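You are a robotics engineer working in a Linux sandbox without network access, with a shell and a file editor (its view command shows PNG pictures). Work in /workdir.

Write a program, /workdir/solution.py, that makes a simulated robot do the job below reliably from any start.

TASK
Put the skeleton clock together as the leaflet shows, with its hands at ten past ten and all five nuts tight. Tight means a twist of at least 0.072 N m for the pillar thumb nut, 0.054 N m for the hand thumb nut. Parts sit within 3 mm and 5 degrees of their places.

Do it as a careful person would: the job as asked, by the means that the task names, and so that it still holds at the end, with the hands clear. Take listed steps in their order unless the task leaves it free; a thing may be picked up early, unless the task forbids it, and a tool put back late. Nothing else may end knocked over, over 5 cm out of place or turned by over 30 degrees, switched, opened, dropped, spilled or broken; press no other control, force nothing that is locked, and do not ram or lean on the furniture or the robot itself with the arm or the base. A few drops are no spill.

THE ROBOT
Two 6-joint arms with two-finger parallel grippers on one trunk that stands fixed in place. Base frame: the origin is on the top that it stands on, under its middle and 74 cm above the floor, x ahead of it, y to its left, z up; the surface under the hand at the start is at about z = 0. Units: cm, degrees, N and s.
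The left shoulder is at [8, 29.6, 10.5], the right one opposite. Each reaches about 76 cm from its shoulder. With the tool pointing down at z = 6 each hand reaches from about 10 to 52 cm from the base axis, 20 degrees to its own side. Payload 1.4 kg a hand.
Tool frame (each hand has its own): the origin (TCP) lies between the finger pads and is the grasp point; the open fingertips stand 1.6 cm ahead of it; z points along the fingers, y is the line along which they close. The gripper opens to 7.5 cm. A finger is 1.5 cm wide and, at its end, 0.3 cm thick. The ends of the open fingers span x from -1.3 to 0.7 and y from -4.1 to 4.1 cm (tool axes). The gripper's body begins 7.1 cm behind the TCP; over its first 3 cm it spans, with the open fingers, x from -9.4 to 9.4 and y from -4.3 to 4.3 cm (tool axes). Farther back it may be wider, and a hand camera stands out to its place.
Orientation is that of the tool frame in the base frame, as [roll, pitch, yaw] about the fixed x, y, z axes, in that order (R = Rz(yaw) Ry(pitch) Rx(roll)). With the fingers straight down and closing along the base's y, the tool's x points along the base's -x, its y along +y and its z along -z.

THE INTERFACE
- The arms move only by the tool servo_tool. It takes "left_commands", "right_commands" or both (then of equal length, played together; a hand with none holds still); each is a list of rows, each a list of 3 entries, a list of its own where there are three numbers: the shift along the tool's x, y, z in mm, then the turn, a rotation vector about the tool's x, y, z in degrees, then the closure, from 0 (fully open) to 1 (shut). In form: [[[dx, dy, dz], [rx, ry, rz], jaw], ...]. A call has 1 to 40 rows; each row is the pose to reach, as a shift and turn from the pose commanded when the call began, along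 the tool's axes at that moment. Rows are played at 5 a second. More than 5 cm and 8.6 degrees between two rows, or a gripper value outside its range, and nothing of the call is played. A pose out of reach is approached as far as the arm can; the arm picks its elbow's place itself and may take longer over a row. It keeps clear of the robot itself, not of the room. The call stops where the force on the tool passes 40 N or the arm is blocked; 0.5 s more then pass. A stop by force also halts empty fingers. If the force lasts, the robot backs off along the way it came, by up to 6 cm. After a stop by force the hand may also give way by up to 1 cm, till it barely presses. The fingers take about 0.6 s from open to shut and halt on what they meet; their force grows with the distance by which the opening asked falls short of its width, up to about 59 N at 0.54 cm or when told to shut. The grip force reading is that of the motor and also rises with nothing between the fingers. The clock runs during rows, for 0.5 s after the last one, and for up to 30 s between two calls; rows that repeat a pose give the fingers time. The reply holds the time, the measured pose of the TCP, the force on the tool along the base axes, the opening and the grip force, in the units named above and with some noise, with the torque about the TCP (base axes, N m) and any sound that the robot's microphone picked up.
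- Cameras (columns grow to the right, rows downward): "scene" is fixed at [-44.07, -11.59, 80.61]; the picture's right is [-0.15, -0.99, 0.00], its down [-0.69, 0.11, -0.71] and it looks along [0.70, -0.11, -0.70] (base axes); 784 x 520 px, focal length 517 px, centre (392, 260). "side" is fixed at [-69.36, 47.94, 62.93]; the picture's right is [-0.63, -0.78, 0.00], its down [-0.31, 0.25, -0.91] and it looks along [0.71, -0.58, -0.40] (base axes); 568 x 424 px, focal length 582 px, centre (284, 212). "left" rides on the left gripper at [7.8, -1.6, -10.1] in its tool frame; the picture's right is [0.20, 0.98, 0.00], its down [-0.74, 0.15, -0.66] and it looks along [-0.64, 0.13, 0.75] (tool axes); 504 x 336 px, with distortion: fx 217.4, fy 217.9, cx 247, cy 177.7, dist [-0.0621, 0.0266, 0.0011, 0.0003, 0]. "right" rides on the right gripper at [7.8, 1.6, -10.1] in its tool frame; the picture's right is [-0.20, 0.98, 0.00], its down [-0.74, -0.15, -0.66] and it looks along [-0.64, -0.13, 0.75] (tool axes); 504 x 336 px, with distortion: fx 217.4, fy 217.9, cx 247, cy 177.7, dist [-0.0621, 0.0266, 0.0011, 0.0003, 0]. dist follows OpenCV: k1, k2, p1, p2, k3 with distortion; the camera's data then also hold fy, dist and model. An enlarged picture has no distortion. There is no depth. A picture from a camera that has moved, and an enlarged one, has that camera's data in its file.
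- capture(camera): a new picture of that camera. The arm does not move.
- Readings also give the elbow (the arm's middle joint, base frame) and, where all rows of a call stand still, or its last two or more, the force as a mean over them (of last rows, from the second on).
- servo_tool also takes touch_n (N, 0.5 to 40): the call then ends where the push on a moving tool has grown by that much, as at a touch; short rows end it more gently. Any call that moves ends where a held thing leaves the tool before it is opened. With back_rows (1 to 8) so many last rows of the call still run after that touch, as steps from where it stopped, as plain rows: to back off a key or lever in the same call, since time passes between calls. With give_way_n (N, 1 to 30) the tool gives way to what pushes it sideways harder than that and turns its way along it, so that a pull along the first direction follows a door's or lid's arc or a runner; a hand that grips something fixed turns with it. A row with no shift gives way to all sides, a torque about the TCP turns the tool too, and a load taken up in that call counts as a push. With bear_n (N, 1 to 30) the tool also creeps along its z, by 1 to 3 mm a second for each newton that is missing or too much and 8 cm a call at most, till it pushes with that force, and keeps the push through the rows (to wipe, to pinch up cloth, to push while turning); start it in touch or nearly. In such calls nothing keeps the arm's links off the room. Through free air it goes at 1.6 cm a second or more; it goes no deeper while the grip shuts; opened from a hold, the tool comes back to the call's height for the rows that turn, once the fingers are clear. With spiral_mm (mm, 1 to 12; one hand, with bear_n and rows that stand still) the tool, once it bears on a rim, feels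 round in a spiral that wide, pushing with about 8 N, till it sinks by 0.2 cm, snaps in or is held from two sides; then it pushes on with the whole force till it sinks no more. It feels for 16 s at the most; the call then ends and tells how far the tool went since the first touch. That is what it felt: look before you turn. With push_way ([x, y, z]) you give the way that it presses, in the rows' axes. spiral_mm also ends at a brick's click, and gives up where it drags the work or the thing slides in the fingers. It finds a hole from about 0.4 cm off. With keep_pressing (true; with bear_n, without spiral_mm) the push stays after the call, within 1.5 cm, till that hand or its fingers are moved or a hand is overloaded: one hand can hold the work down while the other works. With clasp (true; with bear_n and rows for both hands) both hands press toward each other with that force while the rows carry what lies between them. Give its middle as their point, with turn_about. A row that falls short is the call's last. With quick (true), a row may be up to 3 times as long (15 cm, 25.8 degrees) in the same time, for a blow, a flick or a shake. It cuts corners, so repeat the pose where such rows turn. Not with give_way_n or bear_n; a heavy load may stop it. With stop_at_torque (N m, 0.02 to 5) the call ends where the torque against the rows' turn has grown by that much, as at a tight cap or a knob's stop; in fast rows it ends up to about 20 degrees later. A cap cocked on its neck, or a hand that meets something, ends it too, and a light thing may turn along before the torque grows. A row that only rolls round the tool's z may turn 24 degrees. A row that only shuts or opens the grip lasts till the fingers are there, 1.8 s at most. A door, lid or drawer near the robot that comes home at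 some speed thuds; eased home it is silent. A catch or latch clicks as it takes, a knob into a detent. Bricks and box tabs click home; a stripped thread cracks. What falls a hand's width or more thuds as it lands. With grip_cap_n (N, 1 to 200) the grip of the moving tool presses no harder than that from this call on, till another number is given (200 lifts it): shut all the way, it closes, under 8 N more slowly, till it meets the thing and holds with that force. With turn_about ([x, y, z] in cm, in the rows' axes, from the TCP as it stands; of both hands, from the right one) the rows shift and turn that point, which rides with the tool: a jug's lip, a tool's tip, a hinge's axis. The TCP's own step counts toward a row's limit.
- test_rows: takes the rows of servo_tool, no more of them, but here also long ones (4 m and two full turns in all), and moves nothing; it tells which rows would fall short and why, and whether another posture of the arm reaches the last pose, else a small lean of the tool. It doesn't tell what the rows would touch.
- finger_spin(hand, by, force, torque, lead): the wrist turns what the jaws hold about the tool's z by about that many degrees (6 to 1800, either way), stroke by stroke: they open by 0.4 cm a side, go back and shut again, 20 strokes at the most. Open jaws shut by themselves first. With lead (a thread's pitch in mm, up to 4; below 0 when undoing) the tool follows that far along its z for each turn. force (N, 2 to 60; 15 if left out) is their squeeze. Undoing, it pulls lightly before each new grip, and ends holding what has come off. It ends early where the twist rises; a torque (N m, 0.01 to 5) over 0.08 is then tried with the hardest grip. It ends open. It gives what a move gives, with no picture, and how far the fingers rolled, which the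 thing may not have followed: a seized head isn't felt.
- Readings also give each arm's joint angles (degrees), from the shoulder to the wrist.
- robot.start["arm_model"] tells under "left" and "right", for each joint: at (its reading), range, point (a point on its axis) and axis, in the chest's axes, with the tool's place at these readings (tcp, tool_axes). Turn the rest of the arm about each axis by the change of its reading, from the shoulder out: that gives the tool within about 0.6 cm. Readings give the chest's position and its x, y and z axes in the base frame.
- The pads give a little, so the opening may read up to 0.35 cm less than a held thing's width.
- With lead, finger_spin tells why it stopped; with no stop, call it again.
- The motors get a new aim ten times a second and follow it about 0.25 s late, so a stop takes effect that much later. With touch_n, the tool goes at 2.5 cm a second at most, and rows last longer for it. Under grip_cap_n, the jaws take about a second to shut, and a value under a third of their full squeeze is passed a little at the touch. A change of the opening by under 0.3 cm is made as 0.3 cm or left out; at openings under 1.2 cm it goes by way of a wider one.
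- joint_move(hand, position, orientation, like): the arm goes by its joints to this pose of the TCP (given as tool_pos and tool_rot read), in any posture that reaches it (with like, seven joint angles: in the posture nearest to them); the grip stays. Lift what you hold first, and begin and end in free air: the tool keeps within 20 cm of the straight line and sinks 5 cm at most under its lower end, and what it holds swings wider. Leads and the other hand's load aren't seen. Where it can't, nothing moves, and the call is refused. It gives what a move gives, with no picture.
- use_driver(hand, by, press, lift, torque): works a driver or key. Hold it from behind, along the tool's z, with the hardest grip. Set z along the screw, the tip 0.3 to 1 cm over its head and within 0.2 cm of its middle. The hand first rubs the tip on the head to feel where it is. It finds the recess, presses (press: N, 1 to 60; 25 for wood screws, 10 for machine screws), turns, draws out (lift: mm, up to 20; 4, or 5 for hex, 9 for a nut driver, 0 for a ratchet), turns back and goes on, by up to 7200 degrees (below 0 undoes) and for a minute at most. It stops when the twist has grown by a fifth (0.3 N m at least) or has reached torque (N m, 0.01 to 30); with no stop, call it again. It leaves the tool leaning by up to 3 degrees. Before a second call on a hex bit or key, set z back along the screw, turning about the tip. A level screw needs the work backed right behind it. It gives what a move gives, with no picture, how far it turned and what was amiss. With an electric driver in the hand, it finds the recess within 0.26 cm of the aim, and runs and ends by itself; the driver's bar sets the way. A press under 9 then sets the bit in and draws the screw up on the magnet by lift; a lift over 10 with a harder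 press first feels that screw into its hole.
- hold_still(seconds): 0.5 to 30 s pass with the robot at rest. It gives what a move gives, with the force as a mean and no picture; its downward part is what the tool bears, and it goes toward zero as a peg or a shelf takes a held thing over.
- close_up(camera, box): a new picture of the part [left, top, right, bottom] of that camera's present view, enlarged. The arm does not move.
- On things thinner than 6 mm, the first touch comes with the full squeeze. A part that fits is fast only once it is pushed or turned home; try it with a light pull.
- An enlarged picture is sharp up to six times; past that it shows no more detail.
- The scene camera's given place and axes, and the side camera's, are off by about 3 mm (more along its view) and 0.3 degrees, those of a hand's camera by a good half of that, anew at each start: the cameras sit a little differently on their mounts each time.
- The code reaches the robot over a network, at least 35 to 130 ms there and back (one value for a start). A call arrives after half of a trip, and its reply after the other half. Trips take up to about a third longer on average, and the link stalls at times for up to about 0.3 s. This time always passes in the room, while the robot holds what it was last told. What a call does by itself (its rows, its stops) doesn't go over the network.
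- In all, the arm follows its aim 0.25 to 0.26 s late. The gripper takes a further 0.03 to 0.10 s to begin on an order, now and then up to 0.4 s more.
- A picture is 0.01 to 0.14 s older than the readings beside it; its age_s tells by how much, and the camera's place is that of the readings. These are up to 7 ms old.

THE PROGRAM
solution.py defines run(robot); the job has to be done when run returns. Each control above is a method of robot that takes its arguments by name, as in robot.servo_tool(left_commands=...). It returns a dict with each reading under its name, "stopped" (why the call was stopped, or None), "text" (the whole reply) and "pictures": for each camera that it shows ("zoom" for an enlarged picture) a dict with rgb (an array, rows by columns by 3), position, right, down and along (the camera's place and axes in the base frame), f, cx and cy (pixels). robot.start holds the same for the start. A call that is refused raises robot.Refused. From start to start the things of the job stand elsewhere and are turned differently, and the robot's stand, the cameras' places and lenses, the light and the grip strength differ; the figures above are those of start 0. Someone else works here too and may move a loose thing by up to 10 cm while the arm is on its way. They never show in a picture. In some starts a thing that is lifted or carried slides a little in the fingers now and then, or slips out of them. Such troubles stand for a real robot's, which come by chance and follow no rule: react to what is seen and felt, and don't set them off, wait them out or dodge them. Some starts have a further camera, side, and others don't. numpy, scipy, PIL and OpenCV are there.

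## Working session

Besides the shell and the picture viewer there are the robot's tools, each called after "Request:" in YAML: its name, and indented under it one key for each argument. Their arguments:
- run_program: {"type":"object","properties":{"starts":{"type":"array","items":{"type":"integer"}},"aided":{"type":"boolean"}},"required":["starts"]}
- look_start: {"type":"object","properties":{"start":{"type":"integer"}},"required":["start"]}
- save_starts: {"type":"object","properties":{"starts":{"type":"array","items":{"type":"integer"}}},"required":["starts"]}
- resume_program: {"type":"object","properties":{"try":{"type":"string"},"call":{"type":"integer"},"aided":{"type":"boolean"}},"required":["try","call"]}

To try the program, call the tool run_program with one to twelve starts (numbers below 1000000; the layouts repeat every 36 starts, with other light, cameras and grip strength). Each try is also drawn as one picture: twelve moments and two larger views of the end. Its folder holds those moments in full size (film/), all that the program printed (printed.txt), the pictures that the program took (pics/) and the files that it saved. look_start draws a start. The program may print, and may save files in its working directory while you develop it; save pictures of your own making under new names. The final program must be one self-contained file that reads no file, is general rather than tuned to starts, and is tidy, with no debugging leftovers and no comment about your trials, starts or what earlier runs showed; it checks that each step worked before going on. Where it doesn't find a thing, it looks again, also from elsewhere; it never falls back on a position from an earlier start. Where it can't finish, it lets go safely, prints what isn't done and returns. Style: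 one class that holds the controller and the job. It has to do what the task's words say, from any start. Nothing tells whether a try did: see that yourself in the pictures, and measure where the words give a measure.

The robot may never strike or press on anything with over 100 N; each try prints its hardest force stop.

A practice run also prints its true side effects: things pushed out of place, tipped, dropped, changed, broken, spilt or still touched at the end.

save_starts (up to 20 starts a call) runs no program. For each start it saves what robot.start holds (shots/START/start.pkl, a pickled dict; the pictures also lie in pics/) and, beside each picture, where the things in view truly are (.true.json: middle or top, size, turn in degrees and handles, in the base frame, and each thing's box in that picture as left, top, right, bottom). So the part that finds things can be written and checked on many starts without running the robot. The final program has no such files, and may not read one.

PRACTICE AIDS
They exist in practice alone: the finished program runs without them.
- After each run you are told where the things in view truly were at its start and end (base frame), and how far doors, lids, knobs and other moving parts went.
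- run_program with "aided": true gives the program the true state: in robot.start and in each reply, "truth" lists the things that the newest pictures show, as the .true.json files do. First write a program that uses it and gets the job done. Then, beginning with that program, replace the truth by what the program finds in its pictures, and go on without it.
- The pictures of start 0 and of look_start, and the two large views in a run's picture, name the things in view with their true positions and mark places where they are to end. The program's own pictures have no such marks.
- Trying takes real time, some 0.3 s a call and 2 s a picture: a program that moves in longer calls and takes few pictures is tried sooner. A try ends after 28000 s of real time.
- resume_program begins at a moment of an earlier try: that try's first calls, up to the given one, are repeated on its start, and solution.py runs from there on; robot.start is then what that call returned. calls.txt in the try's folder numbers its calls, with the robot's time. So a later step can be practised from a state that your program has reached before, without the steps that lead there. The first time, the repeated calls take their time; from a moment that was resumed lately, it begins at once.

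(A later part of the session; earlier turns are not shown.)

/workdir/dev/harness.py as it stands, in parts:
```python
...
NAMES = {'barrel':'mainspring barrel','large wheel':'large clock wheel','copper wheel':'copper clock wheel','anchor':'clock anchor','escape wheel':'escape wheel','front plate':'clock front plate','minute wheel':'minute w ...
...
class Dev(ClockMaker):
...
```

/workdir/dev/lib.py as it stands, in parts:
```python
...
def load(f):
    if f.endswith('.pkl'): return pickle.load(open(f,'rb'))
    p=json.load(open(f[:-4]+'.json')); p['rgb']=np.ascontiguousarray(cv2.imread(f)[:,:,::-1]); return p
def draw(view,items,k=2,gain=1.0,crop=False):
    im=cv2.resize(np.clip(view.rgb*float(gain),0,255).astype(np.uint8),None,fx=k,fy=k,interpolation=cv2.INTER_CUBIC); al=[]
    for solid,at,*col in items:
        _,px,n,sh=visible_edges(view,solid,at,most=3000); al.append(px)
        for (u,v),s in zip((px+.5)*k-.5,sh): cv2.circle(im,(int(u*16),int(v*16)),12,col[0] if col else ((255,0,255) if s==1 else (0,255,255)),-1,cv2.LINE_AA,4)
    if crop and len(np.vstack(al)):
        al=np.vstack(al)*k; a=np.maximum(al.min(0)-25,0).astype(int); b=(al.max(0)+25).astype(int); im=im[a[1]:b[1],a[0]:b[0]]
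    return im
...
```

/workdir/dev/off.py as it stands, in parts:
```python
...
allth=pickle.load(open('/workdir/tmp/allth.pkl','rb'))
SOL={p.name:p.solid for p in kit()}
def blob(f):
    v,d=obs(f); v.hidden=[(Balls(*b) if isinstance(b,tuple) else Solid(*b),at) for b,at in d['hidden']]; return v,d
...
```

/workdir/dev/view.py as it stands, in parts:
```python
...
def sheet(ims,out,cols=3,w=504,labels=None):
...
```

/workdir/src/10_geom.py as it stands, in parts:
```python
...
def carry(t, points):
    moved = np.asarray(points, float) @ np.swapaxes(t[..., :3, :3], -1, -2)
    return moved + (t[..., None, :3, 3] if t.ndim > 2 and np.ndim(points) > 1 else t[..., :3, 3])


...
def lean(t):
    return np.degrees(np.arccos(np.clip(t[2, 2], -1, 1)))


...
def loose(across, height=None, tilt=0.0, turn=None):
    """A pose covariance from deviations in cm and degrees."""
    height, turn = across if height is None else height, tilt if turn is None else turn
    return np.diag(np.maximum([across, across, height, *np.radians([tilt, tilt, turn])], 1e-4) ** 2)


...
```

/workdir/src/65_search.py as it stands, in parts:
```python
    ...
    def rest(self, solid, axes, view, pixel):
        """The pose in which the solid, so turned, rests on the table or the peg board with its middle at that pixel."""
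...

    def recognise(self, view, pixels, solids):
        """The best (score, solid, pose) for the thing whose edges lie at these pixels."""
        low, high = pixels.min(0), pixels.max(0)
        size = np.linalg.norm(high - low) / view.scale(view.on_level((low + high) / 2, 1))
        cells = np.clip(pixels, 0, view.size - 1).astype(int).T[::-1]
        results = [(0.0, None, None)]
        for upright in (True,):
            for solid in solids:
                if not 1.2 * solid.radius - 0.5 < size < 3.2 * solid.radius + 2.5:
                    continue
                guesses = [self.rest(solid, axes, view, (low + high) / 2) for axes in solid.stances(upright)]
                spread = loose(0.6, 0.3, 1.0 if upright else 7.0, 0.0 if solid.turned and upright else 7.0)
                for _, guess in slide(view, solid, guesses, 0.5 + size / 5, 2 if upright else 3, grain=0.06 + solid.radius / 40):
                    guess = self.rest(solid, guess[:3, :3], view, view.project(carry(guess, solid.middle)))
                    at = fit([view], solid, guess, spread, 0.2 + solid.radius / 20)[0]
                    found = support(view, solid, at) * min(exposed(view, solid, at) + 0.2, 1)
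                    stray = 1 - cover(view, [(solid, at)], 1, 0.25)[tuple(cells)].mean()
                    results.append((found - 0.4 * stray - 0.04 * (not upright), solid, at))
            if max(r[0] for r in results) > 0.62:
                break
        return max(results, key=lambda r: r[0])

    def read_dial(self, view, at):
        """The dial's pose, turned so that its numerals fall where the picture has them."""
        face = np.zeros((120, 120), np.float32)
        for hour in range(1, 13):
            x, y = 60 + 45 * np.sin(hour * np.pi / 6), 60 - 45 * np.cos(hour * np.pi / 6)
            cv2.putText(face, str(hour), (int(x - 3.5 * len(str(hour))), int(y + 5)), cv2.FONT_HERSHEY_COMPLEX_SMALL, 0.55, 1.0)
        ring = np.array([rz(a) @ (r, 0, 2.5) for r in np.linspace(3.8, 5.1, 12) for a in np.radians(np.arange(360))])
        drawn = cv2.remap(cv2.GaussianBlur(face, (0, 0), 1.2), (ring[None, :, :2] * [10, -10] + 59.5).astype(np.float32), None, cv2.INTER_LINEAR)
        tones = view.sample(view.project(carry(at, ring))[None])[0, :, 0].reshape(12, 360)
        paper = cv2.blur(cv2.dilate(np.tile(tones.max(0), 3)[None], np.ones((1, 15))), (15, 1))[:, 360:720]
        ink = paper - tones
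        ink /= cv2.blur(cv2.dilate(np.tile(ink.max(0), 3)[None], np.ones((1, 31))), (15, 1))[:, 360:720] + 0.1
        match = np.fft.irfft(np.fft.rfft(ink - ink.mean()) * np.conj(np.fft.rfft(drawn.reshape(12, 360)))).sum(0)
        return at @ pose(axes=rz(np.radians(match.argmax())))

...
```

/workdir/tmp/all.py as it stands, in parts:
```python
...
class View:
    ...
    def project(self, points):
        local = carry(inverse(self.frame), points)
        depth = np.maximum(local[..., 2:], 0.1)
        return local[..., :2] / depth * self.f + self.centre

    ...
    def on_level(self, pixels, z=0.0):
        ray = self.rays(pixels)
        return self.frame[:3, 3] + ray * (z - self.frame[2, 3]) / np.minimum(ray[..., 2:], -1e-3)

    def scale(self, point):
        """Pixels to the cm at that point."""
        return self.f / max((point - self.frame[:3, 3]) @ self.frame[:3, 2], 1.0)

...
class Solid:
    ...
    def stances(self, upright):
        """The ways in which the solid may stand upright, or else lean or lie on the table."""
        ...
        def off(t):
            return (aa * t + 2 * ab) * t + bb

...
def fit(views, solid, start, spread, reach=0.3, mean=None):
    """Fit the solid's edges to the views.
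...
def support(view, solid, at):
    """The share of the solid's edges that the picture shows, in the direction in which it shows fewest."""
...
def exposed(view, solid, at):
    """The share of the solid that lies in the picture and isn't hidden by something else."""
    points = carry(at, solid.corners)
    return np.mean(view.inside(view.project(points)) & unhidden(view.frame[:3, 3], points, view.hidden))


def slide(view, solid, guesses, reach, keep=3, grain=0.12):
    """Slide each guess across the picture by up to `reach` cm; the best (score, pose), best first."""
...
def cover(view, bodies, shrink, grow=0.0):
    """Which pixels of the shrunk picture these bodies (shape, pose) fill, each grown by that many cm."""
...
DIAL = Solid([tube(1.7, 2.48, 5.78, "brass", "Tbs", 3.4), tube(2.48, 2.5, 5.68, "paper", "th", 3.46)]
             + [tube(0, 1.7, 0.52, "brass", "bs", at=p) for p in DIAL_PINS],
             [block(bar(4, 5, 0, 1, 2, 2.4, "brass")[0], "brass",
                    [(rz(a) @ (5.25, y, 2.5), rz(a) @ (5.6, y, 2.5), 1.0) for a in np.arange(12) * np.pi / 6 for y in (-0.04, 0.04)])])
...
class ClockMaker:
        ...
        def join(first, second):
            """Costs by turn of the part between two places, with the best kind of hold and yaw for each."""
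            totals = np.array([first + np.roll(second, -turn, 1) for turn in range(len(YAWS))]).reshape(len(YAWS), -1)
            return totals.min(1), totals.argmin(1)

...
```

```bash
cd /workdir; cat src/80_job.py; cat dev/harness.py dev/fake.py dev/off.py dev/p4.py dev/cmp.py dev/mk.sh; cat tmp/t4.py
```

```text
    # ------------------------------------------------------------ handling a part

    def pick(self, arm, part, hold):
        arm.opening = part.width + 2.0
        self.travel(arm, self.line(arm, part.at @ hold, shifted(part.at @ hold, UP * 6))[-1])
        if not self.see_part(arm, part):
            raise Trouble(f"the {part.name} is not where it was")
        for rise in (1.0, 0, 0, 0):
            self.stroke(arm, shifted(part.at @ hold, UP * rise), 2.5 - rise / 2)
            if not self.see_part(arm, part):
                raise Trouble(f"the {part.name} is not where it was")
            miss = gap(arm.tool, part.at @ hold)[:3]
            self.say("pick miss", miss)
            if rise == 0 and np.hypot(*miss[:2]) < 0.15 and abs(miss[2]) < 0.1:
                break
        grasp, meant = inverse(arm.tool) @ part.at, inverse(hold)
        self.set_jaws(arm, 0.0, grip_cap_n=35)
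        self.say("width", arm.width, self.reply[arm.name + "_finger_force"])
        if not -0.45 < arm.width - part.width < 0.3:
            raise Trouble(f"the fingers did not get the {part.name}")
        grasp[:3, :3] = swing(grasp[:3, 2], unit(grasp[:3, 2] * [1, 0, 1])) @ grasp[:3, :3]
        grasp[1, 3] = meant[1, 3]
        arm.held, arm.grasp = part, grasp
        self.glide(arm, shifted(arm.goal, UP * 4), 0.8)
        self.see_held(arm)

    def let_go(self, arm, rise):
        part, arm.held = arm.held, None
        part.spread = loose(0.15, 0.1, 1.0, 2.0 * part.keyed)
        self.set_jaws(arm, part.width + 0.9)
        self.glide(arm, shifted(arm.goal, UP * rise), 0.8)

    def set_down(self, arm, at):
        """Stand the held part on the table."""
        part = arm.held
        self.travel(arm, self.line(arm, at @ inverse(arm.grasp), shifted(at @ inverse(arm.grasp), UP * 4))[-1])
        self.see_held(arm)
        self.stroke(arm, shifted(at, UP * 0.6) @ inverse(arm.grasp))
        self.stroke(arm, shifted(at, UP * -0.25) @ inverse(arm.grasp))
        self.say("set down", part.at[:3, 3] - at[:3, 3])
        self.let_go(arm, 5)
        if not self.see_part(arm, part):
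            raise Trouble(f"the {part.name} is not where it was set down")

    def circle(self, arm, reach):
        """Take the held part once round the last goal, so that it finds the pin on whose tip it rests."""
        pivot, angles = arm.goal @ arm.grasp, np.linspace(0, 2 * np.pi, 13) + self.random.uniform(0, 2 * np.pi)
        steps = [reach * np.array([np.cos(a), np.sin(a), 0, 0, 0, 0.12 * arm.held.keyed * np.sin(2 * a)]) for a in angles]
        tools = np.array([nudged(pivot, step) for step in [steps[0] / 2, *steps, steps[0] / 2, np.zeros(6)]])
        self.follow(arm, arm.solve(tools @ inverse(arm.grasp)))

    def thread(self, arm, turn):
        """Put the held part over its pin and bring it down to its seat; `turn` is its pose there on the board."""
        part, board = arm.held, self.board.at

        def tool(height):
            return board @ shifted(turn, UP * height) @ inverse(arm.grasp)

        def look():
            nonlocal board
            board = self.see_board(arm)
            self.see_held(arm, 0.05)
            off = gap(turn, inverse(board) @ part.at)
            self.say("off", off * [1, 1, 1, 57, 57, 57], self.reply[arm.name + "_ft_force"])
            return off

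        def passes(gate):
            for reach in (0, 0.1, 0.18, 0.26):
                self.glide(arm, tool(gate - 0.6), 0.3)
                if reach:
                    self.circle(arm, reach)
                if look()[2] < gate - (0.18 if part.twist else 0.28):
                    return True
            return False

        first = part.gates[0]
        self.travel(arm, self.line(arm, tool(first), tool(first + 3))[-1])
        look()
        for attempt in range(6):
            self.stroke(arm, tool(first + 0.35))
            if np.hypot(*look()[:2]) < 0.1 + 0.03 * attempt and passes(first):
                break
        else:
            raise Trouble(f"the {part.name} does not go onto its pin")
        if part.twist:
            return np.zeros(6)
        for gate in part.gates[1:]:
            self.glide(arm, tool(gate + 0.3), 0.5)
            look()
            if not passes(gate):
                raise Trouble(f"the {part.name} does not go onto its pin")
        self.glide(arm, tool(-0.15), 0.5)
        return look()

    def fit_part(self, part):
        for _ in range(4):
            arm, hold, at, final = self.plan(part)
            self.say("plan", part.name, arm.name, final, at[:3, 3], lean(hold @ pose(axes=FLIP)), np.degrees(arm.solve(part.at @ hold)), np.degrees(arm.solve(at @ hold)))
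            self.park(self.arms[1 - self.arms.index(arm)])
            self.pick(arm, part, hold)
            if not final:
                self.set_down(arm, at)
                continue
            off = self.thread(arm, inverse(self.board.at) @ at)
            self.let_go(arm, max(part.gates[0] - part.low + 1.5, 3))
            part.seated, part.at = True, self.board.at @ nudged(inverse(self.board.at) @ at, off * [0, 0, 1, 0, 0, 0])
            if part.twist:
                self.screw(part)
            return

    def sweep(self, nut):
        """The arm, the tool's pitch and the widest range of yaws with which to turn the nut."""
        yaws, seat, options = np.radians(np.arange(0, 720, 5)), self.board.at @ nut.seat, []
        for arm in self.arms:
            for pitch in np.radians([0, 6, 12, 20, 30]):
                joints = arm.solve(seat @ pinch(0.3, pitch, yaws))
                free = (arm.slack(joints) > 2.5) & (arm.slack(arm.solve(seat @ pinch(1.3, pitch, yaws))) > 0)
                if free.any():
                    free[free] = self.clearance(arm, joints[free], nut.width + 1.4, skip=[nut, *self.arms]) > 0.1
                runs = np.flatnonzero(np.diff([0, *free, 0])).reshape(-1, 2)
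                for start, end in runs:
                    busy = np.linalg.norm(arm.tool[:3, 3] - seat[:3, 3]) < 10
                    options.append((yaws[end - 1] - yaws[start] - 3 * pitch + busy, arm, pitch, yaws[end - 1], yaws[start]))
        if not options or max(o[3] - o[4] for o in options) < 0.6:
            raise Trouble(f"no room to turn the {nut.name}")
        return max((o for o in options if o[3] - o[4] >= 0.6), key=lambda o: o[0])[1:]

    def twist(self, arm):
        """The torque against a roll, beyond friction: by the wrist's lag and by the reading, whichever is less."""
        lag = np.degrees(arm.read - arm.aim)[5]
        return min(0.115 * (lag - 0.65), self.reply[arm.name + "_moment"][2] - 0.02)

    def screw(self, nut):
        """Run the nut down with a light grip that slips when it is home, then tighten it by feel."""
        arm, pitch, first, last = self.sweep(nut)
        self.say("span", arm.name, np.degrees([pitch, first, last]))
        self.park(self.arms[1 - self.arms.index(arm)])
        board = self.board.at

        def tool(yaw):
            return board @ nut.seat @ pinch(0.3, pitch, yaw)

        def roll(start, end, pace, **options):
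            arm.mark = arm.read
            return self.follow(arm, self.paced(arm, [arm.joints, *arm.solve(tool(np.linspace(start, end, 24)[1:]))], pace), **options)

        yaw = (first + last) / 2
        arm.opening = nut.width + 1.4
        self.travel(arm, self.line(arm, tool(yaw), shifted(tool(yaw), UP * 3))[-1], 1.0)
        board = self.see_board(arm)
        self.stroke(arm, tool(yaw), 2.0)
        tight, heights = 0, []
        for _ in range(int(np.radians(4000) / (first - last))):
            roll(yaw, first, 3.8)
            board = self.see_board(arm)
            heights.append(self.see_seated(arm, nut, board, heights[-1] if heights else 0.3)[2])
            self.set_jaws(arm, 0.0, grip_cap_n=30)
            end = max(last, first - 1.0) if tight else last
            free = roll(first, end, 1.0 if tight else 3.0, stop_at_torque=1.3 * nut.twist)
            yaw = first + wrap(heading(inverse(board @ nut.seat) @ arm.tool @ pose(axes=FLIP)) - (first + last) / 2) - (first - last) / 2
            self.say("stroke", heights[-1], free, np.degrees(first - yaw), np.degrees(arm.read - arm.aim)[5], self.reply[arm.name + "_moment"], self.reply[arm.name + "_ft_force"], arm.width, gap(tool(yaw), arm.tool)[:3] @ arm.tool[:3, :3])
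            tight += not free
            self.set_jaws(arm, nut.width + 1.4)
            if tight == 4:
                self.glide(arm, shifted(tool(yaw), UP * 3), 0.8)
                return
        raise Trouble(f"the {nut.name} does not get tight")

    def see_seated(self, arm, part, board, height=0.0):
        """How far the part on its pin is from its seat, in the board's axes."""
        view = self.snap(arm, carry(board @ part.seat, part.solid.corners), [part], 0.8)
        seen, _, found = self.find(view, part.solid, shifted(board @ part.seat, UP * height), loose(0.03, 0.16, 0.5, 3 * part.keyed))
        self.note("seated", view, part.solid, seen, found, gap(board @ part.seat, seen))
        return gap(part.seat, inverse(board) @ seen)

import pickle, os, time, traceback
np.set_printoptions(precision=2, suppress=True, linewidth=200)
NAMES = {'barrel':'mainspring barrel','large wheel':'large clock wheel','copper wheel':'copper clock wheel','anchor':'clock anchor','escape wheel':'escape wheel','front plate':'clock front plate','minute wheel':'minute wheel','cannon pinion':'cannon pinion','hour wheel':'hour wheel','dial':'clock dial','hour hand':'hour hand','minute hand':'minute hand','hand nut':'hand thumb nut'}
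LOG = open('log.txt', 'w') if os.path.basename(os.getcwd()) != 'workdir' else None
def guard(f):
    def run(robot):
        try: f(robot); print('done')
        except Exception as e:
            traceback.print_exc(file=LOG); LOG.flush(); print('FAILED', repr(e), [l.name + ':' + str(l.lineno) for l in traceback.extract_tb(e.__traceback__)[-3:]])
    return run
class Dev(ClockMaker):
    calls = 0; shots = 0
    def call(self, control, **a):
        self.calls += 1
        r = super().call(control, **a)
        if control == 'close_up': self.shots += 1
        elif r['stopped'] or 'short' in r['text'] or control not in ('servo_tool', 'joint_move') or 'sound' in r['text'] or 'click' in r['text']: print('   !!', self.calls, control, r['stopped'], '|', ' '.join(l for l in r['text'].split('\n') if not l.startswith(('left_', 'right_', 'chest')))[:600], file=LOG)
        return r
    def say(self, *a): print(f"[{self.calls} t{self.reply['time']:.0f} c{time.process_time():.0f}]", *[round(float(x), 2) if isinstance(x, (float, np.floating)) else x for x in a], flush=True, file=LOG)
    def note(self, name, view, solid, at, found, step):
        self.say('  see', name, found, step * [1, 1, 1, 57, 57, 57])
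        k = 1.5; im = cv2.resize(view.rgb, None, fx=k, fy=k, interpolation=cv2.INTER_CUBIC)
        for (u, v) in (visible_edges(view, solid, at)[1] + .5) * k - .5: cv2.circle(im, (int(u * 16), int(v * 16)), 12, (255, 0, 255), -1, cv2.LINE_AA, 4)
        os.makedirs('o', exist_ok=True); cv2.imwrite(f'o/{self.calls:04d}.jpg', im[:, :, ::-1])
        pickle.dump(dict(name=name, shot=self.shots, frame=view.frame, told=view.told, at=at, found=found, joints=[a.joints for a in self.arms], reads=[a.read for a in self.arms], widths=[a.width for a in self.arms], truth=self.reply.get('truth'), f=view.f, centre=view.centre, png=cv2.imencode('.png', view.rgb)[1]), open(f'o/{self.calls:04d}.pkl', 'wb'))
    def blob(self, view, points, score, solid, at):
        name = next((p.name for p in self.parts if p.solid is solid), None)
        self.say('  blob', points.mean(0)[:2], len(points), name, score, None if at is None else carry(at, solid.middle), None if at is None else lean(at))
        os.makedirs('b', exist_ok=True)
        pickle.dump(dict(name=name, points=points, frame=view.frame, at=at, found=score, f=view.f, centre=view.centre, peg=self.peg_board.at, hidden=[((b.centres, b.radii) if isinstance(b, Balls) else [b.tubes, b.blocks], at) for b, at in view.hidden], png=cv2.imencode('.png', view.rgb)[1]), open(f'b/{self.calls:04d}.pkl', 'wb'))
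    def quad(self, view, arm):
        os.makedirs('q', exist_ok=True)
        pickle.dump(dict(frame=view.frame, f=view.f, centre=view.centre, arm=arm.name, reads=[a.read for a in self.arms], widths=[a.width for a in self.arms], ats=[t.at for t in self.things], png=cv2.imencode('.png', view.rgb)[1]), open(f'q/{self.calls:04d}.pkl', 'wb'))
    def keep(self):
        d = {k: v for k, v in self.__dict__.items() if not callable(v) and k not in ('robot', 'reply', 'lenses', 'arms', 'things', 'parts', 'board', 'leaflet', 'peg_board')}
        d['T'] = [{k: v for k, v in t.__dict__.items() if k in ('at', 'spread', 'seated')} for t in self.things]
        d['A'] = [{**a.__dict__, 'held': a.held and self.things.index(a.held)} for a in self.arms]
        d['start'] = self.start
        pickle.dump(d, open(f'state_{self.calls}.pkl', 'wb')); self.say('KEEP', self.calls)
    @classmethod
    def resume(cls, robot, f):
        d = pickle.load(open(f, 'rb')); fake = type('R', (), dict(start=d['start']))
        c = cls(fake); c.robot, c.reply = robot, robot.start
        for t, s in zip(c.things, d.pop('T')): t.__dict__.update(s)
        for a, s in zip(c.arms, d.pop('A')): a.__dict__.update(s); a.held = a.held and c.things[a.held]
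        c.__dict__.update(d); return c
    def __init__(self, robot):
        super().__init__(robot); self.start = robot.start
    def cheat(self):
        th = list(self.start['truth']); allth = pickle.load(open('/workdir/tmp/allth.pkl', 'rb'))
        s = min(allth, key=lambda k: sum(np.linalg.norm(np.subtract(t['centre'], [u['centre'] for u in allth[k] if u['name'] == t['name']] or [[99] * 3]), axis=1).min() for t in th))
        th = list(allth[s]); self.leaflet.at = pickle.load(open('/workdir/tmp/leaf.pkl', 'rb'))[s]
        if LOG:
            for u in (60, 230, 400):
                for v in (110, 270):
                    for t in self.call('close_up', camera='scene', box=[u, v, u + 260, v + 172]).get('truth', []):
                        if 'nut' in t['name'] and not any(o['name'] == t['name'] and o['centre'] == t['centre'] for o in th): th.append(t)
        def tp(t, mid=(0, 0)):
            R = rz(np.radians(t['yaw'])); return pose(np.array([*t['centre'][:2], t['foot_top_z'][0]]) - R @ [*mid, 0], R)
        self.board.at = tp([t for t in th if t['name'] == 'clock backboard'][0])
        for p in self.parts:
            m = [t for t in th if t['name'] == NAMES.get(p.name, 'pillar thumb nut')]
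            if m:
                th.remove(m[0]); p.at = tp(m[0], {'anchor': (.55, 0), 'hour hand': (0, 1.45), 'minute hand': (0, 2.35)}.get(p.name, (0, 0))); p.spread = loose(.3, .1, .5, 3 * p.keyed)
        L = self.leaflet.at; self.walls = np.array([[*-L[:3, 1], L[:3, 1] @ L[:3, 3] + 11]])
        self.say('layout', s, 'missing', [p.name for p in self.parts if p.at is None])
exec(open('/workdir/dev/off.py').read())
class Fake:
    """Ideal arms; pictures are noise. For catching crashes and for planner tests."""
    class Refused(Exception): pass
    def __init__(self,start):
        self.start=start; self.t=0; self.T={n:told_pose(start,n) for n in('left','right')}; self.w={n:7.5 for n in self.T}; self.mount={n:Arm(n,start).mount for n in self.T}; self.grip=0; self.rgb=None
    def reply(self,**k):
        r=dict(stopped=None,text='',time=self.t,**k)
        for n,T in self.T.items(): r.update({n+'_tool_pos':T[:3,3].copy(),n+'_tool_rot':Rotation.from_matrix(T[:3,:3]).as_euler('xyz',degrees=True),n+'_width':self.w[n],n+'_finger_force':0,n+'_ft_force':np.zeros(3),n+'_moment':np.zeros(3)})
        return r
    def joint_move(self,**k): return self.reply()
    def servo_tool(self,**k):
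        for n in self.T:
            if n+'_commands' in k:
                rows=k[n+'_commands']; d,r,j=rows[-1]; self.T[n]=self.T[n]@pose(np.array(d)/10,spin(np.radians(r))); self.w[n]=7.5*(1-j) if j<1 else self.grip; self.t+=.2*len(rows)+.5
        return self.reply()
    def close_up(self,camera,box):
        p=dict(self.start['pictures'][camera]); h,w=p['rgb'].shape[:2]; k=w/(box[2]-box[0]); self.t+=.8
        p['rgb']=cv2.warpAffine(p['rgb'],np.array([[k,0,-k*box[0]],[0,k,-k*box[1]]]),(w,h)); p['f']*=k; p['cx']=(p['cx']-box[0])*k; p['cy']=(p['cy']-box[1])*k
        if camera in self.T: F=self.T[camera]@self.mount[camera]; p.update(position=F[:3,3],right=F[:3,0],down=F[:3,1],along=F[:3,2])
        return self.reply(pictures=dict(zoom=p))
exec(open('/workdir/tmp/v1.py').read().split("if __name__")[0])
_h=open('/workdir/dev/harness.py').read().replace("LOG = open('log.txt', 'w') if os.path.basename(os.getcwd()) != 'workdir' else None","LOG=None"); exec(_h)
def state(f):
    d=pickle.load(open(f,'rb')); return Dev.resume(type('R',(),dict(start=d['start'])),f)
allth=pickle.load(open('/workdir/tmp/allth.pkl','rb'))
SOL={p.name:p.solid for p in kit()}
def blob(f):
    v,d=obs(f); v.hidden=[(Balls(*b) if isinstance(b,tuple) else Solid(*b),at) for b,at in d['hidden']]; return v,d
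def blobsheet(fs,cols=5,w=300):
    ims=[];L=[]
    for f in fs:
        v,d=blob(f); im=draw(v,[(SOL[d['name']],d['at'])] if d['name'] else [],k=1)
        ims.append(im); L.append(f"{f[-8:-4]} {d['name']} {d['found']:.2f}")
    sheet(ims,'/workdir/tmp/a.png',cols,w,L)
@guard
def run(robot):
    c=Dev(robot)
    for a in c.arms: c.take_aim(a)
    c.find_room(); c.say('board',c.board.at[:3,3],np.degrees(heading(c.board.at)),'leaflet',c.leaflet.at[:3,3],np.degrees(heading(c.leaflet.at)))
    c.find_peg_board([n for n in ('scene','side') if n in c.lenses]); c.say('peg',None if c.peg_board.at is None else c.peg_board.at[:3,3])
    for a in c.arms: c.park(a,3)
    for a in c.arms:
        c.calibrate(a); c.say('offset',np.degrees(a.offset),a.shift*[1,1,1,57,57,57]); c.park(a)
    c.keep()
    c.search(c.parts); c.keep()
    for p in c.parts: c.say(p.name,None if p.at is None else (carry(p.at,p.solid.middle),round(lean(p.at)),round(np.degrees(heading(p.at)))))
    print('missing',[p.name for p in c.parts if p.at is None])
exec(open('/workdir/dev/off.py').read())
import re
for d in sorted(glob.glob(f'/workdir/runs/{sys.argv[1]}_*'),key=lambda d:int(d.split('start')[-1])):
    st=int(d.split('start')[-1]); fs=sorted(glob.glob(d+'/state_*.pkl'),key=lambda f:int(f.split('_')[-1][:-4]))
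    if len(fs)<2: print(st,'no state'); continue
    c=state(fs[1]); th=allth[st%36]; b=[t for t in th if t['name']=='clock backboard'][0]; off=c.board.at[:2,3]-b['centre'][:2]
    log=open(d+'/log.txt').read(); out=[]
    for p in c.parts:
        m=[t for t in th if t['name']==NAMES.get(p.name,'pillar thumb nut')]
        if p.at is None: out.append(p.name+' MISSING'); continue
        mid=carry(p.at,p.solid.middle)
        if not m: continue
        t=min(m,key=lambda t:np.linalg.norm(mid[:2]-off-t['centre'][:2])); e=np.linalg.norm(mid[:2]-off-t['centre'][:2])
        dy=np.degrees(wrap(heading(p.at)-np.radians(t['yaw'])))*p.keyed
        if (e>2 or abs(lean(p.at)-t['tilt'])>6 or abs(dy)>7 or abs(mid[2]-t['centre'][2])>.7): out.append(f"{p.name} e{e:.1f} dz{mid[2]-t['centre'][2]:.1f} tilt {lean(p.at):.0f}/{t['tilt']} dyaw {dy:.0f} @{mid[:2].round()}")
    print(st,'looks',log.count('] look '),re.findall(r't(\d+) c(\d+)\] KEEP',log)[1],'; '.join(out))
#!/bin/bash
cd /workdir; cat src/*.py dev/harness.py "$@" > solution.py; python3 -m py_compile solution.py
exec(open('/workdir/dev/fake.py').read())
os.makedirs('/workdir/tmp/w',exist_ok=True); os.chdir('/workdir/tmp/w')
c=state('/workdir/runs/033_start0/state_38.pkl'); c.robot=Fake(c.start)
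for a in c.arms: c.robot.T[a.name]=a.place(a.aim)
n=[0]; old=c.scan
def scan(*a):
    n[0]+=1
    if n[0]>2: raise SystemExit
    return old(*a)
c.scan=scan
c.search(c.parts)
```

```bash
cd /workdir; cat tmp/v1.py | head -20; cat dev/lib.py | head -40; cat dev/view.py; python3 -c "
import pickle; b=pickle.load(open('tmp/blobs.pkl','rb')); print(type(b),len(b)); print(b[:3] if isinstance(b,list) else list(b.items())[:3])"; du -sh runs; df -h /workdir | tail -1
```

```text
exec(open('/workdir/dev/lib.py').read())
def obs(f):
    d=pickle.load(open(f,'rb')); F=d['frame']
    v=View(dict(rgb=cv2.imdecode(d['png'],1),f=d['f'],cx=d['centre'][0]+.5,cy=d['centre'][1]+.5,position=F[:3,3],right=F[:3,0],down=F[:3,1],along=F[:3,2]),F)
    return v,d
if __name__=='__main__':
    ims=[]
    for n,S in ((285,CANNON),(299,CANNON),(321,HOUR_WHEEL),(341,HOUR_WHEEL),(411,HOUR_HAND),(446,MINUTE_HAND)):
        v,d=obs(f'runs/025_start4/o/{n:04d}.pkl'); im=draw(v,[(S,d['at'])],k=2,gain=1.5,crop=True); print(im.shape,v.scale(d['at'][:3,3]))
        k=520/max(im.shape[:2]); im=cv2.resize(im,None,fx=k,fy=k); c=np.zeros((520,520,3),np.uint8); c[:im.shape[0],:im.shape[1]]=im; ims.append(c)
    save(np.vstack([np.hstack(ims[:3]),np.hstack(ims[3:])]))
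import glob,pickle,sys,json,time
_src=''.join(open(_f).read() for _f in sorted(glob.glob('/workdir/src/*.py'))); open('/workdir/tmp/all.py','w').write(_src); exec(compile(_src,'/workdir/tmp/all.py','exec'))
sys.path.insert(0,'/workdir/dev'); from view import sheet
np.set_printoptions(precision=3,suppress=True,linewidth=170)
def load(f):
    if f.endswith('.pkl'): return pickle.load(open(f,'rb'))
    p=json.load(open(f[:-4]+'.json')); p['rgb']=np.ascontiguousarray(cv2.imread(f)[:,:,::-1]); return p
def draw(view,items,k=2,gain=1.0,crop=False):
    im=cv2.resize(np.clip(view.rgb*float(gain),0,255).astype(np.uint8),None,fx=k,fy=k,interpolation=cv2.INTER_CUBIC); al=[]
    for solid,at,*col in items:
        _,px,n,sh=visible_edges(view,solid,at,most=3000); al.append(px)
        for (u,v),s in zip((px+.5)*k-.5,sh): cv2.circle(im,(int(u*16),int(v*16)),12,col[0] if col else ((255,0,255) if s==1 else (0,255,255)),-1,cv2.LINE_AA,4)
    if crop and len(np.vstack(al)):
        al=np.vstack(al)*k; a=np.maximum(al.min(0)-25,0).astype(int); b=(al.max(0)+25).astype(int); im=im[a[1]:b[1],a[0]:b[0]]
    return im
def save(im,f='/workdir/tmp/a.png'): cv2.imwrite(f,im[:,:,::-1])
def refine_dims(build,params,obs,free,iters=4,spread=None):
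    """obs: list of [view,pose,cov]; bundle adjustment of named params."""
    for it in range(iters):
        S=build(params); H=np.eye(len(free))/0.2**2; g=np.zeros(len(free)); sc=[]
        Ss=[build({**params,k:params[k]+1e-4}) for k in free]
        for o in obs:
            view,at,cov=o[:3]
            at,_,s=fit([view],S,at,cov,reach=3/view.scale(at[:3,3]),mean=o[3] if len(o)>3 else None); o[1]=at; sc.append(s)
            eye=carry(inverse(at),view.frame[:3,3]); sp=max(3.0/view.scale(carry(at,S.middle)),S.radius/80)
            allp=S.outline(eye,sp)[0]; pts,px,n,sh=visible_edges(view,S,at,most=10000)
            from scipy.spatial import cKDTree
            idx=cKDTree(allp).query(pts)[1]
            pl,cl=edge_peaks(view,px,n,8); sig=np.where(sh<1,max(.05*view.scale(at[:3,3]),1),2.0 if it<iters/2 else 1.0)
            lk=cl*np.exp(-.5*(pl/sig[:,None])**2); w=lk.sum(1); e=(lk*pl).sum(1)/(w+1e-9); w=sh*w/(w+.25)/sig**2
            Jp=[]
            for S2 in Ss:
                p2=S2.outline(eye,sp)[0]
                Jp.append(((view.project(carry(at,p2[idx]))-px)*n).sum(1)/1e-4 if len(p2)==len(allp) else np.zeros(len(px)))
            Jp=np.array(Jp).T
            Jx=np.array([((view.project(carry(nudged(at,np.eye(6)[i]*1e-4),pts))-px)*n).sum(1)/1e-4 for i in range(6)]).T
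            Hxx=Jx.T@(Jx*w[:,None])+np.linalg.inv(cov); Hxp=Jx.T@(Jp*w[:,None]); K=np.linalg.solve(Hxx,Hxp)
            gx=Jx.T@(w*e)+(np.linalg.inv(cov)@gap(at,o[3]) if len(o)>3 else 0)
            H+=Jp.T@(Jp*w[:,None])-Hxp.T@K; g+=Jp.T@(w*e)-K.T@gx
        d=np.linalg.solve(H,g)
import pickle,cv2,numpy as np,glob,sys,os
def sheet(ims,out,cols=3,w=504,labels=None):
    T=[]
    for i,im in enumerate(ims):
        h=int(w*2/3); s=min(w/im.shape[1],h/im.shape[0]); t=np.zeros((h,w,3),np.uint8)
        r=cv2.resize(im,None,fx=s,fy=s,interpolation=cv2.INTER_AREA if s<1 else cv2.INTER_CUBIC) if abs(s-1)>.02 else im
        r=r[:h,:w]; t[:r.shape[0],:r.shape[1]]=r
        if labels: cv2.putText(t,labels[i],(3,14),0,.5,(255,0,255),1)
        T.append(t)
    while len(T)%cols: T.append(np.zeros_like(T[0]))
    cv2.imwrite(out,np.vstack([np.hstack(T[i:i+cols]) for i in range(0,len(T),cols)])[:,:,::-1])
if __name__=='__main__':
    out,cols,w=sys.argv[1],int(sys.argv[2]),int(sys.argv[3]); fs=sys.argv[4:]
    sheet([pickle.load(open(f,'rb'))['rgb'] if f.endswith('pkl') else cv2.imread(f)[:,:,::-1] for f in fs],out,cols,w,[os.path.basename(f)[:-4] for f in fs])
<class 'list'> 483
[('runs/034_start0/b/0045.pkl', 'clock dial', 'clock dial', np.float64(0.8307252632357395), 0, 1276), ('runs/034_start0/b/0053.pkl', 'cannon pinion', 'cannon pinion', np.float64(0.8302112816263896), 0, 65), ('runs/034_start0/b/0054.pkl', 'minute wheel', 'minute wheel', np.float64(0.5906924627371981), 0, 206)]
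2.3G	runs
/dev/vda        252G  3.9G   78G   5% /
```

```bash
cd /workdir; python3 - <<'E'
s=open('src/65_search.py').read()
a=s.index("    def recognise(self"); b=s.index("    def read_dial")
s=s[:a]+'''    def recognise(self, view, pixels, solids, upright):
        """Sightings (score, solid, pose) of these solids, upright or else tipped, among the edges at these pixels."""
        low, high = pixels.min(0), pixels.max(0)
        size = np.linalg.norm(high - low) / view.scale(view.on_level((low + high) / 2, 1))
        cells = tuple(np.clip(pixels, 0, view.size - 1).astype(int).T[::-1])
        sightings = []
        for solid in (solid for solid in solids if size > 1.2 * solid.radius - 0.5):
            guesses = [self.rest(solid, axes, view, (low + high) / 2) for axes in solid.stances(upright)]
            spread = loose(0.6, 0.3, 1.0 if upright else 7.0, 0.0 if solid.turned and upright else 7.0)
            reach = 0.5 + max(size / 5, size / 2 - solid.radius)
            for match, guess in slide(view, solid, guesses, reach, 3, grain=0.06 + solid.radius / 40):
                guess = self.rest(solid, guess[:3, :3], view, view.project(carry(guess, solid.middle)))
                at = fit([view], solid, guess, spread, 0.2 + solid.radius / 20)[0]
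                within, around = (cover(view, [(solid, at)], 1, grow)[cells].sum() for grow in (0.25, 1.3))
                score = support(view, solid, at) * min(exposed(view, solid, at) + 0.2, 1) - 0.4 * (1 - within / (around + 1))
                if score > 0.2:
                    sightings.append((score - 0.04 * (not upright), solid, self.read_dial(view, at) if solid is DIAL else at, match))
        return sightings

'''+s[b:]
open('src/65_search.py','w').write(s)
E
cat > tmp/r1.py <<'E'
exec(open('/workdir/dev/off.py').read())
B=pickle.load(open('/workdir/tmp/blobs.pkl','rb')); part=int(sys.argv[1])
c=Dev(type('R',(),dict(start=pickle.load(open('/workdir/shots/0/start.pkl','rb')))))
solids=list(dict.fromkeys(p.solid for p in c.parts)); N={p.solid:p.name for p in c.parts}
out=[]
for b in B[part::2]:
    v,d=blob('/workdir/'+b[0]); c.peg_board.at=d['peg']; t=time.time()
    r=c.recognise(v,v.project(d['points']),solids,True)
    out.append((b,[(s,N[so],at,m) for s,so,at,m in r],time.time()-t))
pickle.dump(out,open(f'/workdir/tmp/r1_{part}.pkl','wb'))
E
export OMP_NUM_THREADS=1; time (python3 tmp/r1.py 0 & sleep 1; python3 tmp/r1.py 1; wait)
```

```text
real	4m59.964s
user	9m44.012s
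sys	0m0.889s
```

```bash
cd /workdir; cat > tmp/r2.py <<'E'
exec(open('/workdir/dev/off.py').read())
R=sum([pickle.load(open(f'/workdir/tmp/r1_{i}.pkl','rb')) for i in (0,1)],[])
print(len(R),np.mean([r[2] for r in R]))
rows=[]
for b,sg,t in R:
    st=int(b[0].split('start')[1].split('/')[0]); th=allth[st]
    for s,n,at,m in sg:
        mid=carry(at,SOL[n].middle); want=NAMES.get(n,'pillar thumb nut')
        near=min(th,key=lambda t:np.linalg.norm(mid[:2]-t['centre'][:2])); 
        d=min([np.linalg.norm(mid[:2]-t['centre'][:2]) for t in th if t['name']==want] or [99])
        rows.append((n,s,m,d<4.2,b[0],st,np.linalg.norm(mid[:2]-near['centre'][:2]),near['name']))
for n in dict.fromkeys(r[0] for r in rows):
    g=[r for r in rows if r[0]==n and r[3]]; w=[r for r in rows if r[0]==n and not r[3]]
    best={}
    for r in g: best[r[5]]=max(best.get(r[5],0),r[1])
    print(n,'| best per start',np.sort(list(best.values())).round(2),'| wrong',[(round(r[1],2),r[5],r[4][-8:-4]) for r in sorted(w,key=lambda r:-r[1])[:5]])
    print('    match good',np.percentile([r[2] for r in g if r[1]>.4] or [0],[0,10,50]).round(2))
E
python3 tmp/r2.py | sed 's/np.float64//g'
```

```text
483 1.2173220805253055
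dial | best per start [0.59 0.66 0.73 0.74 0.75 0.76 0.77 0.82 0.83 0.85] | wrong []
    match good [0.56 0.6  0.65]
copper wheel | best per start [0.56 0.58 0.58 0.58 0.6  0.6  0.63 0.66 0.68] | wrong [((0.31), 20, '0111'), ((0.29), 35, '0059'), ((0.26), 33, '0116'), ((0.26), 35, '0058'), ((0.25), 3, '0095')]
    match good [0.35 0.39 0.44]
escape wheel | best per start [0.28 0.47 0.49 0.52 0.55 0.55 0.6  0.62 0.63 0.67] | wrong [((0.43), 29, '0080'), ((0.39), 0, '0054'), ((0.35), 21, '0087'), ((0.34), 20, '0088'), ((0.34), 5, '0068')]
    match good [0.24 0.26 0.29]
minute wheel | best per start [0.3  0.5  0.51 0.53 0.56 0.58 0.59 0.59 0.6 ] | wrong [((0.48), 3, '0185'), ((0.48), 20, '0111'), ((0.46), 35, '0114'), ((0.44), 0, '0087'), ((0.39), 33, '0095')]
    match good [0.33 0.37 0.46]
hour wheel | best per start [0.56 0.58 0.59 0.59 0.6  0.61 0.64 0.65] | wrong [((0.33), 3, '0185'), ((0.3), 0, '0054'), ((0.29), 29, '0080'), ((0.21), 20, '0125'), ((0.21), 20, '0125')]
    match good [0.21 0.25 0.4 ]
hand nut | best per start [] | wrong [((0.64), 21, '0077'), ((0.64), 20, '0069'), ((0.63), 3, '0136'), ((0.6), 5, '0046'), ((0.56), 35, '0086')]
    match good [0. 0. 0.]
pillar nut 4 | best per start [0.69 0.7  0.71 0.73 0.73 0.74 0.77 0.77 0.78 0.8 ] | wrong [((0.74), 0, '0069'), ((0.73), 35, '0071'), ((0.72), 5, '0100'), ((0.71), 20, '0172'), ((0.71), 20, '0072')]
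    match good [0.47 0.51 0.56]
hour hand | best per start [0.66 0.71 0.72 0.72 0.72 0.73 0.73 0.75 0.75 0.76] | wrong [((0.36), 20, '0098'), ((0.35), 21, '0142'), ((0.34), 21, '0142'), ((0.34), 3, '0102'), ((0.31), 20, '0153')]
    match good [0.31 0.35 0.4 ]
minute hand | best per start [0.59 0.62 0.62 0.63 0.65 0.66 0.68 0.68 0.72 0.72] | wrong [((0.37), 29, '0102'), ((0.36), 29, '0102'), ((0.32), 20, '0114'), ((0.3), 29, '0102'), ((0.3), 20, '0114')]
    match good [0.21 0.28 0.38]
barrel | best per start [0.21 0.41 0.49 0.52 0.59 0.62 0.64 0.66 0.67 0.74] | wrong [((0.3), 29, '0176'), ((0.3), 35, '0055'), ((0.29), 20, '0085'), ((0.28), 5, '0099'), ((0.28), 20, '0108')]
    match good [0.48 0.49 0.51]
large wheel | best per start [0.53 0.54 0.55 0.57 0.59 0.59 0.61 0.63 0.63] | wrong [((0.38), 6, '0046'), ((0.29), 29, '0066'), ((0.28), 21, '0089'), ((0.28), 5, '0099'), ((0.26), 35, '0055')]
    match good [0.34 0.41 0.49]
front plate | best per start [0.66 0.66 0.67 0.73 0.74 0.75 0.76 0.77 0.77 0.77] | wrong []
    match good [0.2  0.22 0.31]
anchor | best per start [0.62 0.64 0.65 0.66 0.67 0.69 0.71 0.74 0.76 0.77] | wrong [((0.42), 20, '0111'), ((0.36), 0, '0087'), ((0.35), 20, '0111'), ((0.34), 0, '0087'), ((0.34), 20, '0111')]
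    match good [0.23 0.24 0.34]
cannon pinion | best per start [0.56 0.61 0.63 0.64 0.64 0.7  0.7  0.82] | wrong [((0.23), 6, '0077'), ((0.23), 21, '0134'), ((0.22), 33, '0117')]
    match good [0.3  0.31 0.34]
```

```bash
cd /workdir; cat > tmp/r3.py <<'E'
exec(open('/workdir/dev/off.py').read())
R=sum([pickle.load(open(f'/workdir/tmp/r1_{i}.pkl','rb')) for i in (0,1)],[])
by={}
for b,sg,t in R:
    st=int(b[0].split('start')[1].split('/')[0]); by.setdefault(st,[]).extend([(s,n,at,m,b[0]) for s,n,at,m in sg])
for st,S in sorted(by.items()):
    cl=[]
    for s,n,at,m,f in sorted(S,key=lambda x:-x[0]):
        if 'nut' not in n or s<.28: continue
        for c in cl:
            if np.linalg.norm(c[0]-at[:2,3])<2.5: c[1].setdefault(n[:4],(round(float(s),2),f[-8:-4])); break
        else: cl.append((at[:2,3],{n[:4]:(round(float(s),2),f[-8:-4])}))
    print(st,' '.join(f"{c[0].round().astype(int)}"+'/'.join(f"{k[0]}{v[0]}@{v[1]}" for k,v in c[1].items()) for c in cl))
E
python3 tmp/r3.py
```

```text
0 [ 53 -27]p0.78@0058 [ 53 -35]p0.77@0067 [ 65 -34]p0.74@0069/h0.35@0069 [ 61 -41]p0.72@0068/h0.3@0068 [ 74 -30]m0.68@0078/h0.36@0078/p0.34@0078 [22  8]m0.59@0054 [ 53 -51]h0.47@0066 [ 25 -46]m0.44@0087 [26 -7]h0.37@0055
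3 [ 48 -16]p0.8@0149 [ 44 -20]p0.79@0147/h0.28@0147 [ 46 -10]p0.75@0148 [ 45 -12]p0.67@0081 [ 41 -30]p0.66@0174 [ 37 -57]m0.66@0078/h0.33@0163/p0.32@0078 [ 46 -18]p0.65@0082 [ 48 -29]h0.63@0136 [14 22]m0.56@0093 [ 6 14]m0.48@0185 [ 8 18]m0.38@0091 [14 34]p0.29@0157
5 [ 50 -25]p0.73@0081 [ 51 -20]p0.72@0100 [ 45 -25]p0.7@0080 [ 43 -17]p0.69@0097 [ 39 -38]m0.62@0045/p0.4@0045 [ 47 -41]h0.6@0046 [49 16]m0.6@0068 [ 16 -17]h0.39@0062 [45 41]p0.33@0141/m0.29@0141
6 [ 18 -30]p0.73@0133 [ 39 -19]p0.72@0051 [ 46 -42]p0.64@0081/h0.29@0166 [ 32 -62]m0.62@0064/h0.35@0064 [ 51 -42]p0.6@0083/h0.33@0167 [33  7]m0.58@0048 [ 50 -53]h0.51@0097 [ 49 -13]h0.32@0052 [ 43 -57]p0.32@0065 [46 20]m0.31@0053 [40 22]m0.31@0050 [ 29 -35]p0.3@0078
7 [41 24]p0.69@0085 [ 44 -10]m0.65@0083/h0.36@0083/p0.32@0083 [41 -6]p0.62@0084 [45 -2]p0.58@0086 [45 20]p0.55@0065 [33 16]m0.5@0063
20 [49 -5]p0.74@0174 [43 -1]p0.74@0171 [48  3]p0.73@0173 [ 44 -12]p0.71@0172 [ 47 -39]m0.68@0073/h0.33@0073/p0.29@0073 [ 40 -28]h0.64@0069 [32 28]m0.48@0111 [ 33 -15]p0.33@0067 [ 7 20]p0.32@0108 [ 48 -20]m0.32@0114 [48 41]m0.31@0089/h0.3@0090 [28 33]m0.3@0086
21 [ 31 -39]m0.72@0076/p0.43@0076 [27 -2]p0.7@0053 [ 28 -14]p0.67@0055 [ 36 -10]p0.67@0056 [ 34 -26]h0.64@0077/p0.28@0077 [37 -6]p0.64@0057 [39 35]m0.59@0087 [18 26]h0.36@0049 [23 15]m0.34@0050 [16 -3]p0.28@0047
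29 [ 43 -16]p0.71@0185/h0.3@0160 [ 48 -12]p0.69@0134/h0.33@0134 [37  1]p0.68@0130 [ 44 -18]p0.67@0131 [ 51 -47]m0.59@0149/h0.33@0057 [25 14]m0.53@0080 [ 49 -19]h0.46@0187 [ 48 -33]m0.37@0102/p0.34@0102 [ 53 -31]p0.37@0136 [40 45]m0.34@0120 [32 29]m0.33@0067 [ 48 -46]h0.32@0101 [ 52 -33]p0.3@0058
33 [41 -6]p0.77@0114 [ 39 -13]p0.73@0184 [ 41 -15]p0.72@0115/h0.32@0066 [ 39 -18]p0.67@0172 [ 36 -33]p0.64@0046 [ 37 -46]m0.63@0047/h0.36@0047 [ 58 -31]h0.53@0104 [46 10]m0.39@0095 [43 16]m0.39@0091 [ 55 -31]h0.32@0176 [ 49 -42]p0.28@0067
35 [41 -1]p0.77@0170/h0.37@0115 [ 42 -22]p0.73@0071 [ 39 -41]m0.72@0084/p0.34@0084/h0.3@0084 [40 -8]p0.7@0167 [ 42 -14]p0.64@0072 [ 45 -17]h0.56@0086 [54 43]m0.51@0059 [23 21]m0.46@0114 [38 33]p0.43@0056 [ 21 -11]p0.29@0067
```

```bash
cd /workdir; cat > tmp/r4.py <<'E'
exec(open('/workdir/dev/off.py').read())
R=sum([pickle.load(open(f'/workdir/tmp/r1_{i}.pkl','rb')) for i in (0,1)],[])
c=Dev(type('R',(),dict(start=pickle.load(open('/workdir/shots/0/start.pkl','rb')))))
ims=[];L=[]
for st,n in ((3,'barrel'),(5,'escape wheel'),(6,'cannon pinion'),(35,'cannon pinion'),(35,'barrel'),(35,'hour wheel'),(7,'hour wheel'),(20,'minute wheel'),(33,'minute wheel'),(21,'large wheel'),(33,'copper wheel')):
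    t=[t for t in allth[st] if t['name']==NAMES[n]][0]; res=[]; t0=time.time(); k=0
    for b,sg,_ in R:
        if f'start{st}/' not in b[0]: continue
        v,d=blob('/workdir/'+b[0]); c.peg_board.at=d['peg']
        if max([s[0] for s in sg],default=0)>.62: continue
        k+=1
        res+=[(s,at,b[0],'N') for s,so,at,m in c.recognise(v,v.project(d['points']),[SOL[n]],False)]+[(s,at,b[0],'U') for s,nn,at,m in sg if nn==n]
    res.sort(key=lambda r:-r[0])
    print(st,n,t['centre'],t['tilt'],k,round(time.time()-t0),[(round(float(s),2),u,carry(at,SOL[n].middle).round().tolist(),round(lean(at))) for s,at,f,u in res[:4]])
    if res:
        v,d=blob('/workdir/'+res[0][2]); ims.append(draw(v,[(SOL[n],res[0][1])],k=1,crop=True)); L.append(f'{st} {n} {res[0][0]:.2f}')
sheet(ims,'/workdir/tmp/a.png',4,300,L)
E
python3 tmp/r4.py
```

```text
3 barrel [43.1, 29.3, 2.2] 20 30 7 [(0.24, 'N', [18.0, -49.0, 2.0], 154), (0.23, 'N', [23.0, 7.0, 3.0], 150), (0.23, 'N', [53.0, 9.0, 2.0], 114), (0.21, 'N', [18.0, -50.0, 1.0], 151)]
5 escape wheel [53.5, 27.4, 1.1] 74 32 11 [(0.34, 'U', [46.0, 18.0, 4.0], 2), (0.3, 'N', [46.0, 18.0, 4.0], 8), (0.29, 'N', [46.0, 18.0, 4.0], 8), (0.28, 'N', [46.0, 18.0, 3.0], 8)]
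6 cannon pinion [50.4, 8.4, 0.5] 95 50 11 [(0.44, 'N', [51.0, 9.0, 1.0], 94), (0.38, 'N', [49.0, 7.0, 2.0], 94), (0.34, 'N', [51.0, 9.0, 1.0], 95), (0.26, 'N', [50.0, 9.0, 1.0], 15)]
35 cannon pinion [20.4, 36.4, 0.5] 95 28 7 [(0.36, 'N', [43.0, 26.0, 1.0], 101), (0.27, 'N', [44.0, -17.0, 2.0], 31), (0.21, 'N', [44.0, -17.0, 1.0], 29), (0.17, 'N', [44.0, -17.0, 2.0], 31)]
35 barrel [23.1, 43.2, 2.4] 0 28 4 [(0.41, 'U', [22.0, 43.0, 1.0], 1), (0.27, 'N', [22.0, 43.0, 1.0], 150), (0.26, 'U', [49.0, 35.0, 2.0], 1), (0.22, 'N', [22.0, 43.0, 1.0], 147)]
35 hour wheel [22.9, 30.5, 2.1] 0 28 8 [(0.18, 'N', [44.0, -26.0, 2.0], 28)]
7 hour wheel [24.1, 47.8, 1.7] 26 17 6 [(0.54, 'N', [23.0, 48.0, 2.0], 25), (0.53, 'N', [23.0, 48.0, 2.0], 25), (0.52, 'N', [23.0, 48.0, 2.0], 25), (0.18, 'N', [31.0, 15.0, 2.0], 84)]
20 minute wheel [26.3, 33.4, 1.5] 38 43 15 [(0.54, 'N', [28.0, 34.0, 2.0], 37), (0.52, 'N', [28.0, 34.0, 2.0], 37), (0.5, 'N', [28.0, 33.0, 1.0], 37), (0.5, 'N', [28.0, 33.0, 2.0], 38)]
33 minute wheel [40.6, 39.9, 1.2] 20 42 14 [(0.5, 'N', [43.0, 39.0, 1.0], 20), (0.5, 'N', [43.0, 39.0, 1.0], 20), (0.49, 'N', [43.0, 39.0, 1.0], 20), (0.39, 'U', [46.0, 10.0, -0.0], 1)]
21 large wheel [21.3, 41.4, 1.8] 28 31 11 [(0.54, 'N', [23.0, 41.0, 2.0], 29), (0.54, 'N', [23.0, 41.0, 2.0], 29), (0.54, 'N', [23.0, 41.0, 2.0], 28), (0.5, 'N', [22.0, 41.0, 2.0], 29)]
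33 copper wheel [8.7, 16.5, 1.4] 61 42 16 [(0.52, 'N', [10.0, 17.0, 2.0], 62), (0.51, 'N', [10.0, 17.0, 2.0], 62), (0.48, 'N', [10.0, 17.0, 2.0], 61), (0.47, 'N', [10.0, 17.0, 2.0], 61)]
```

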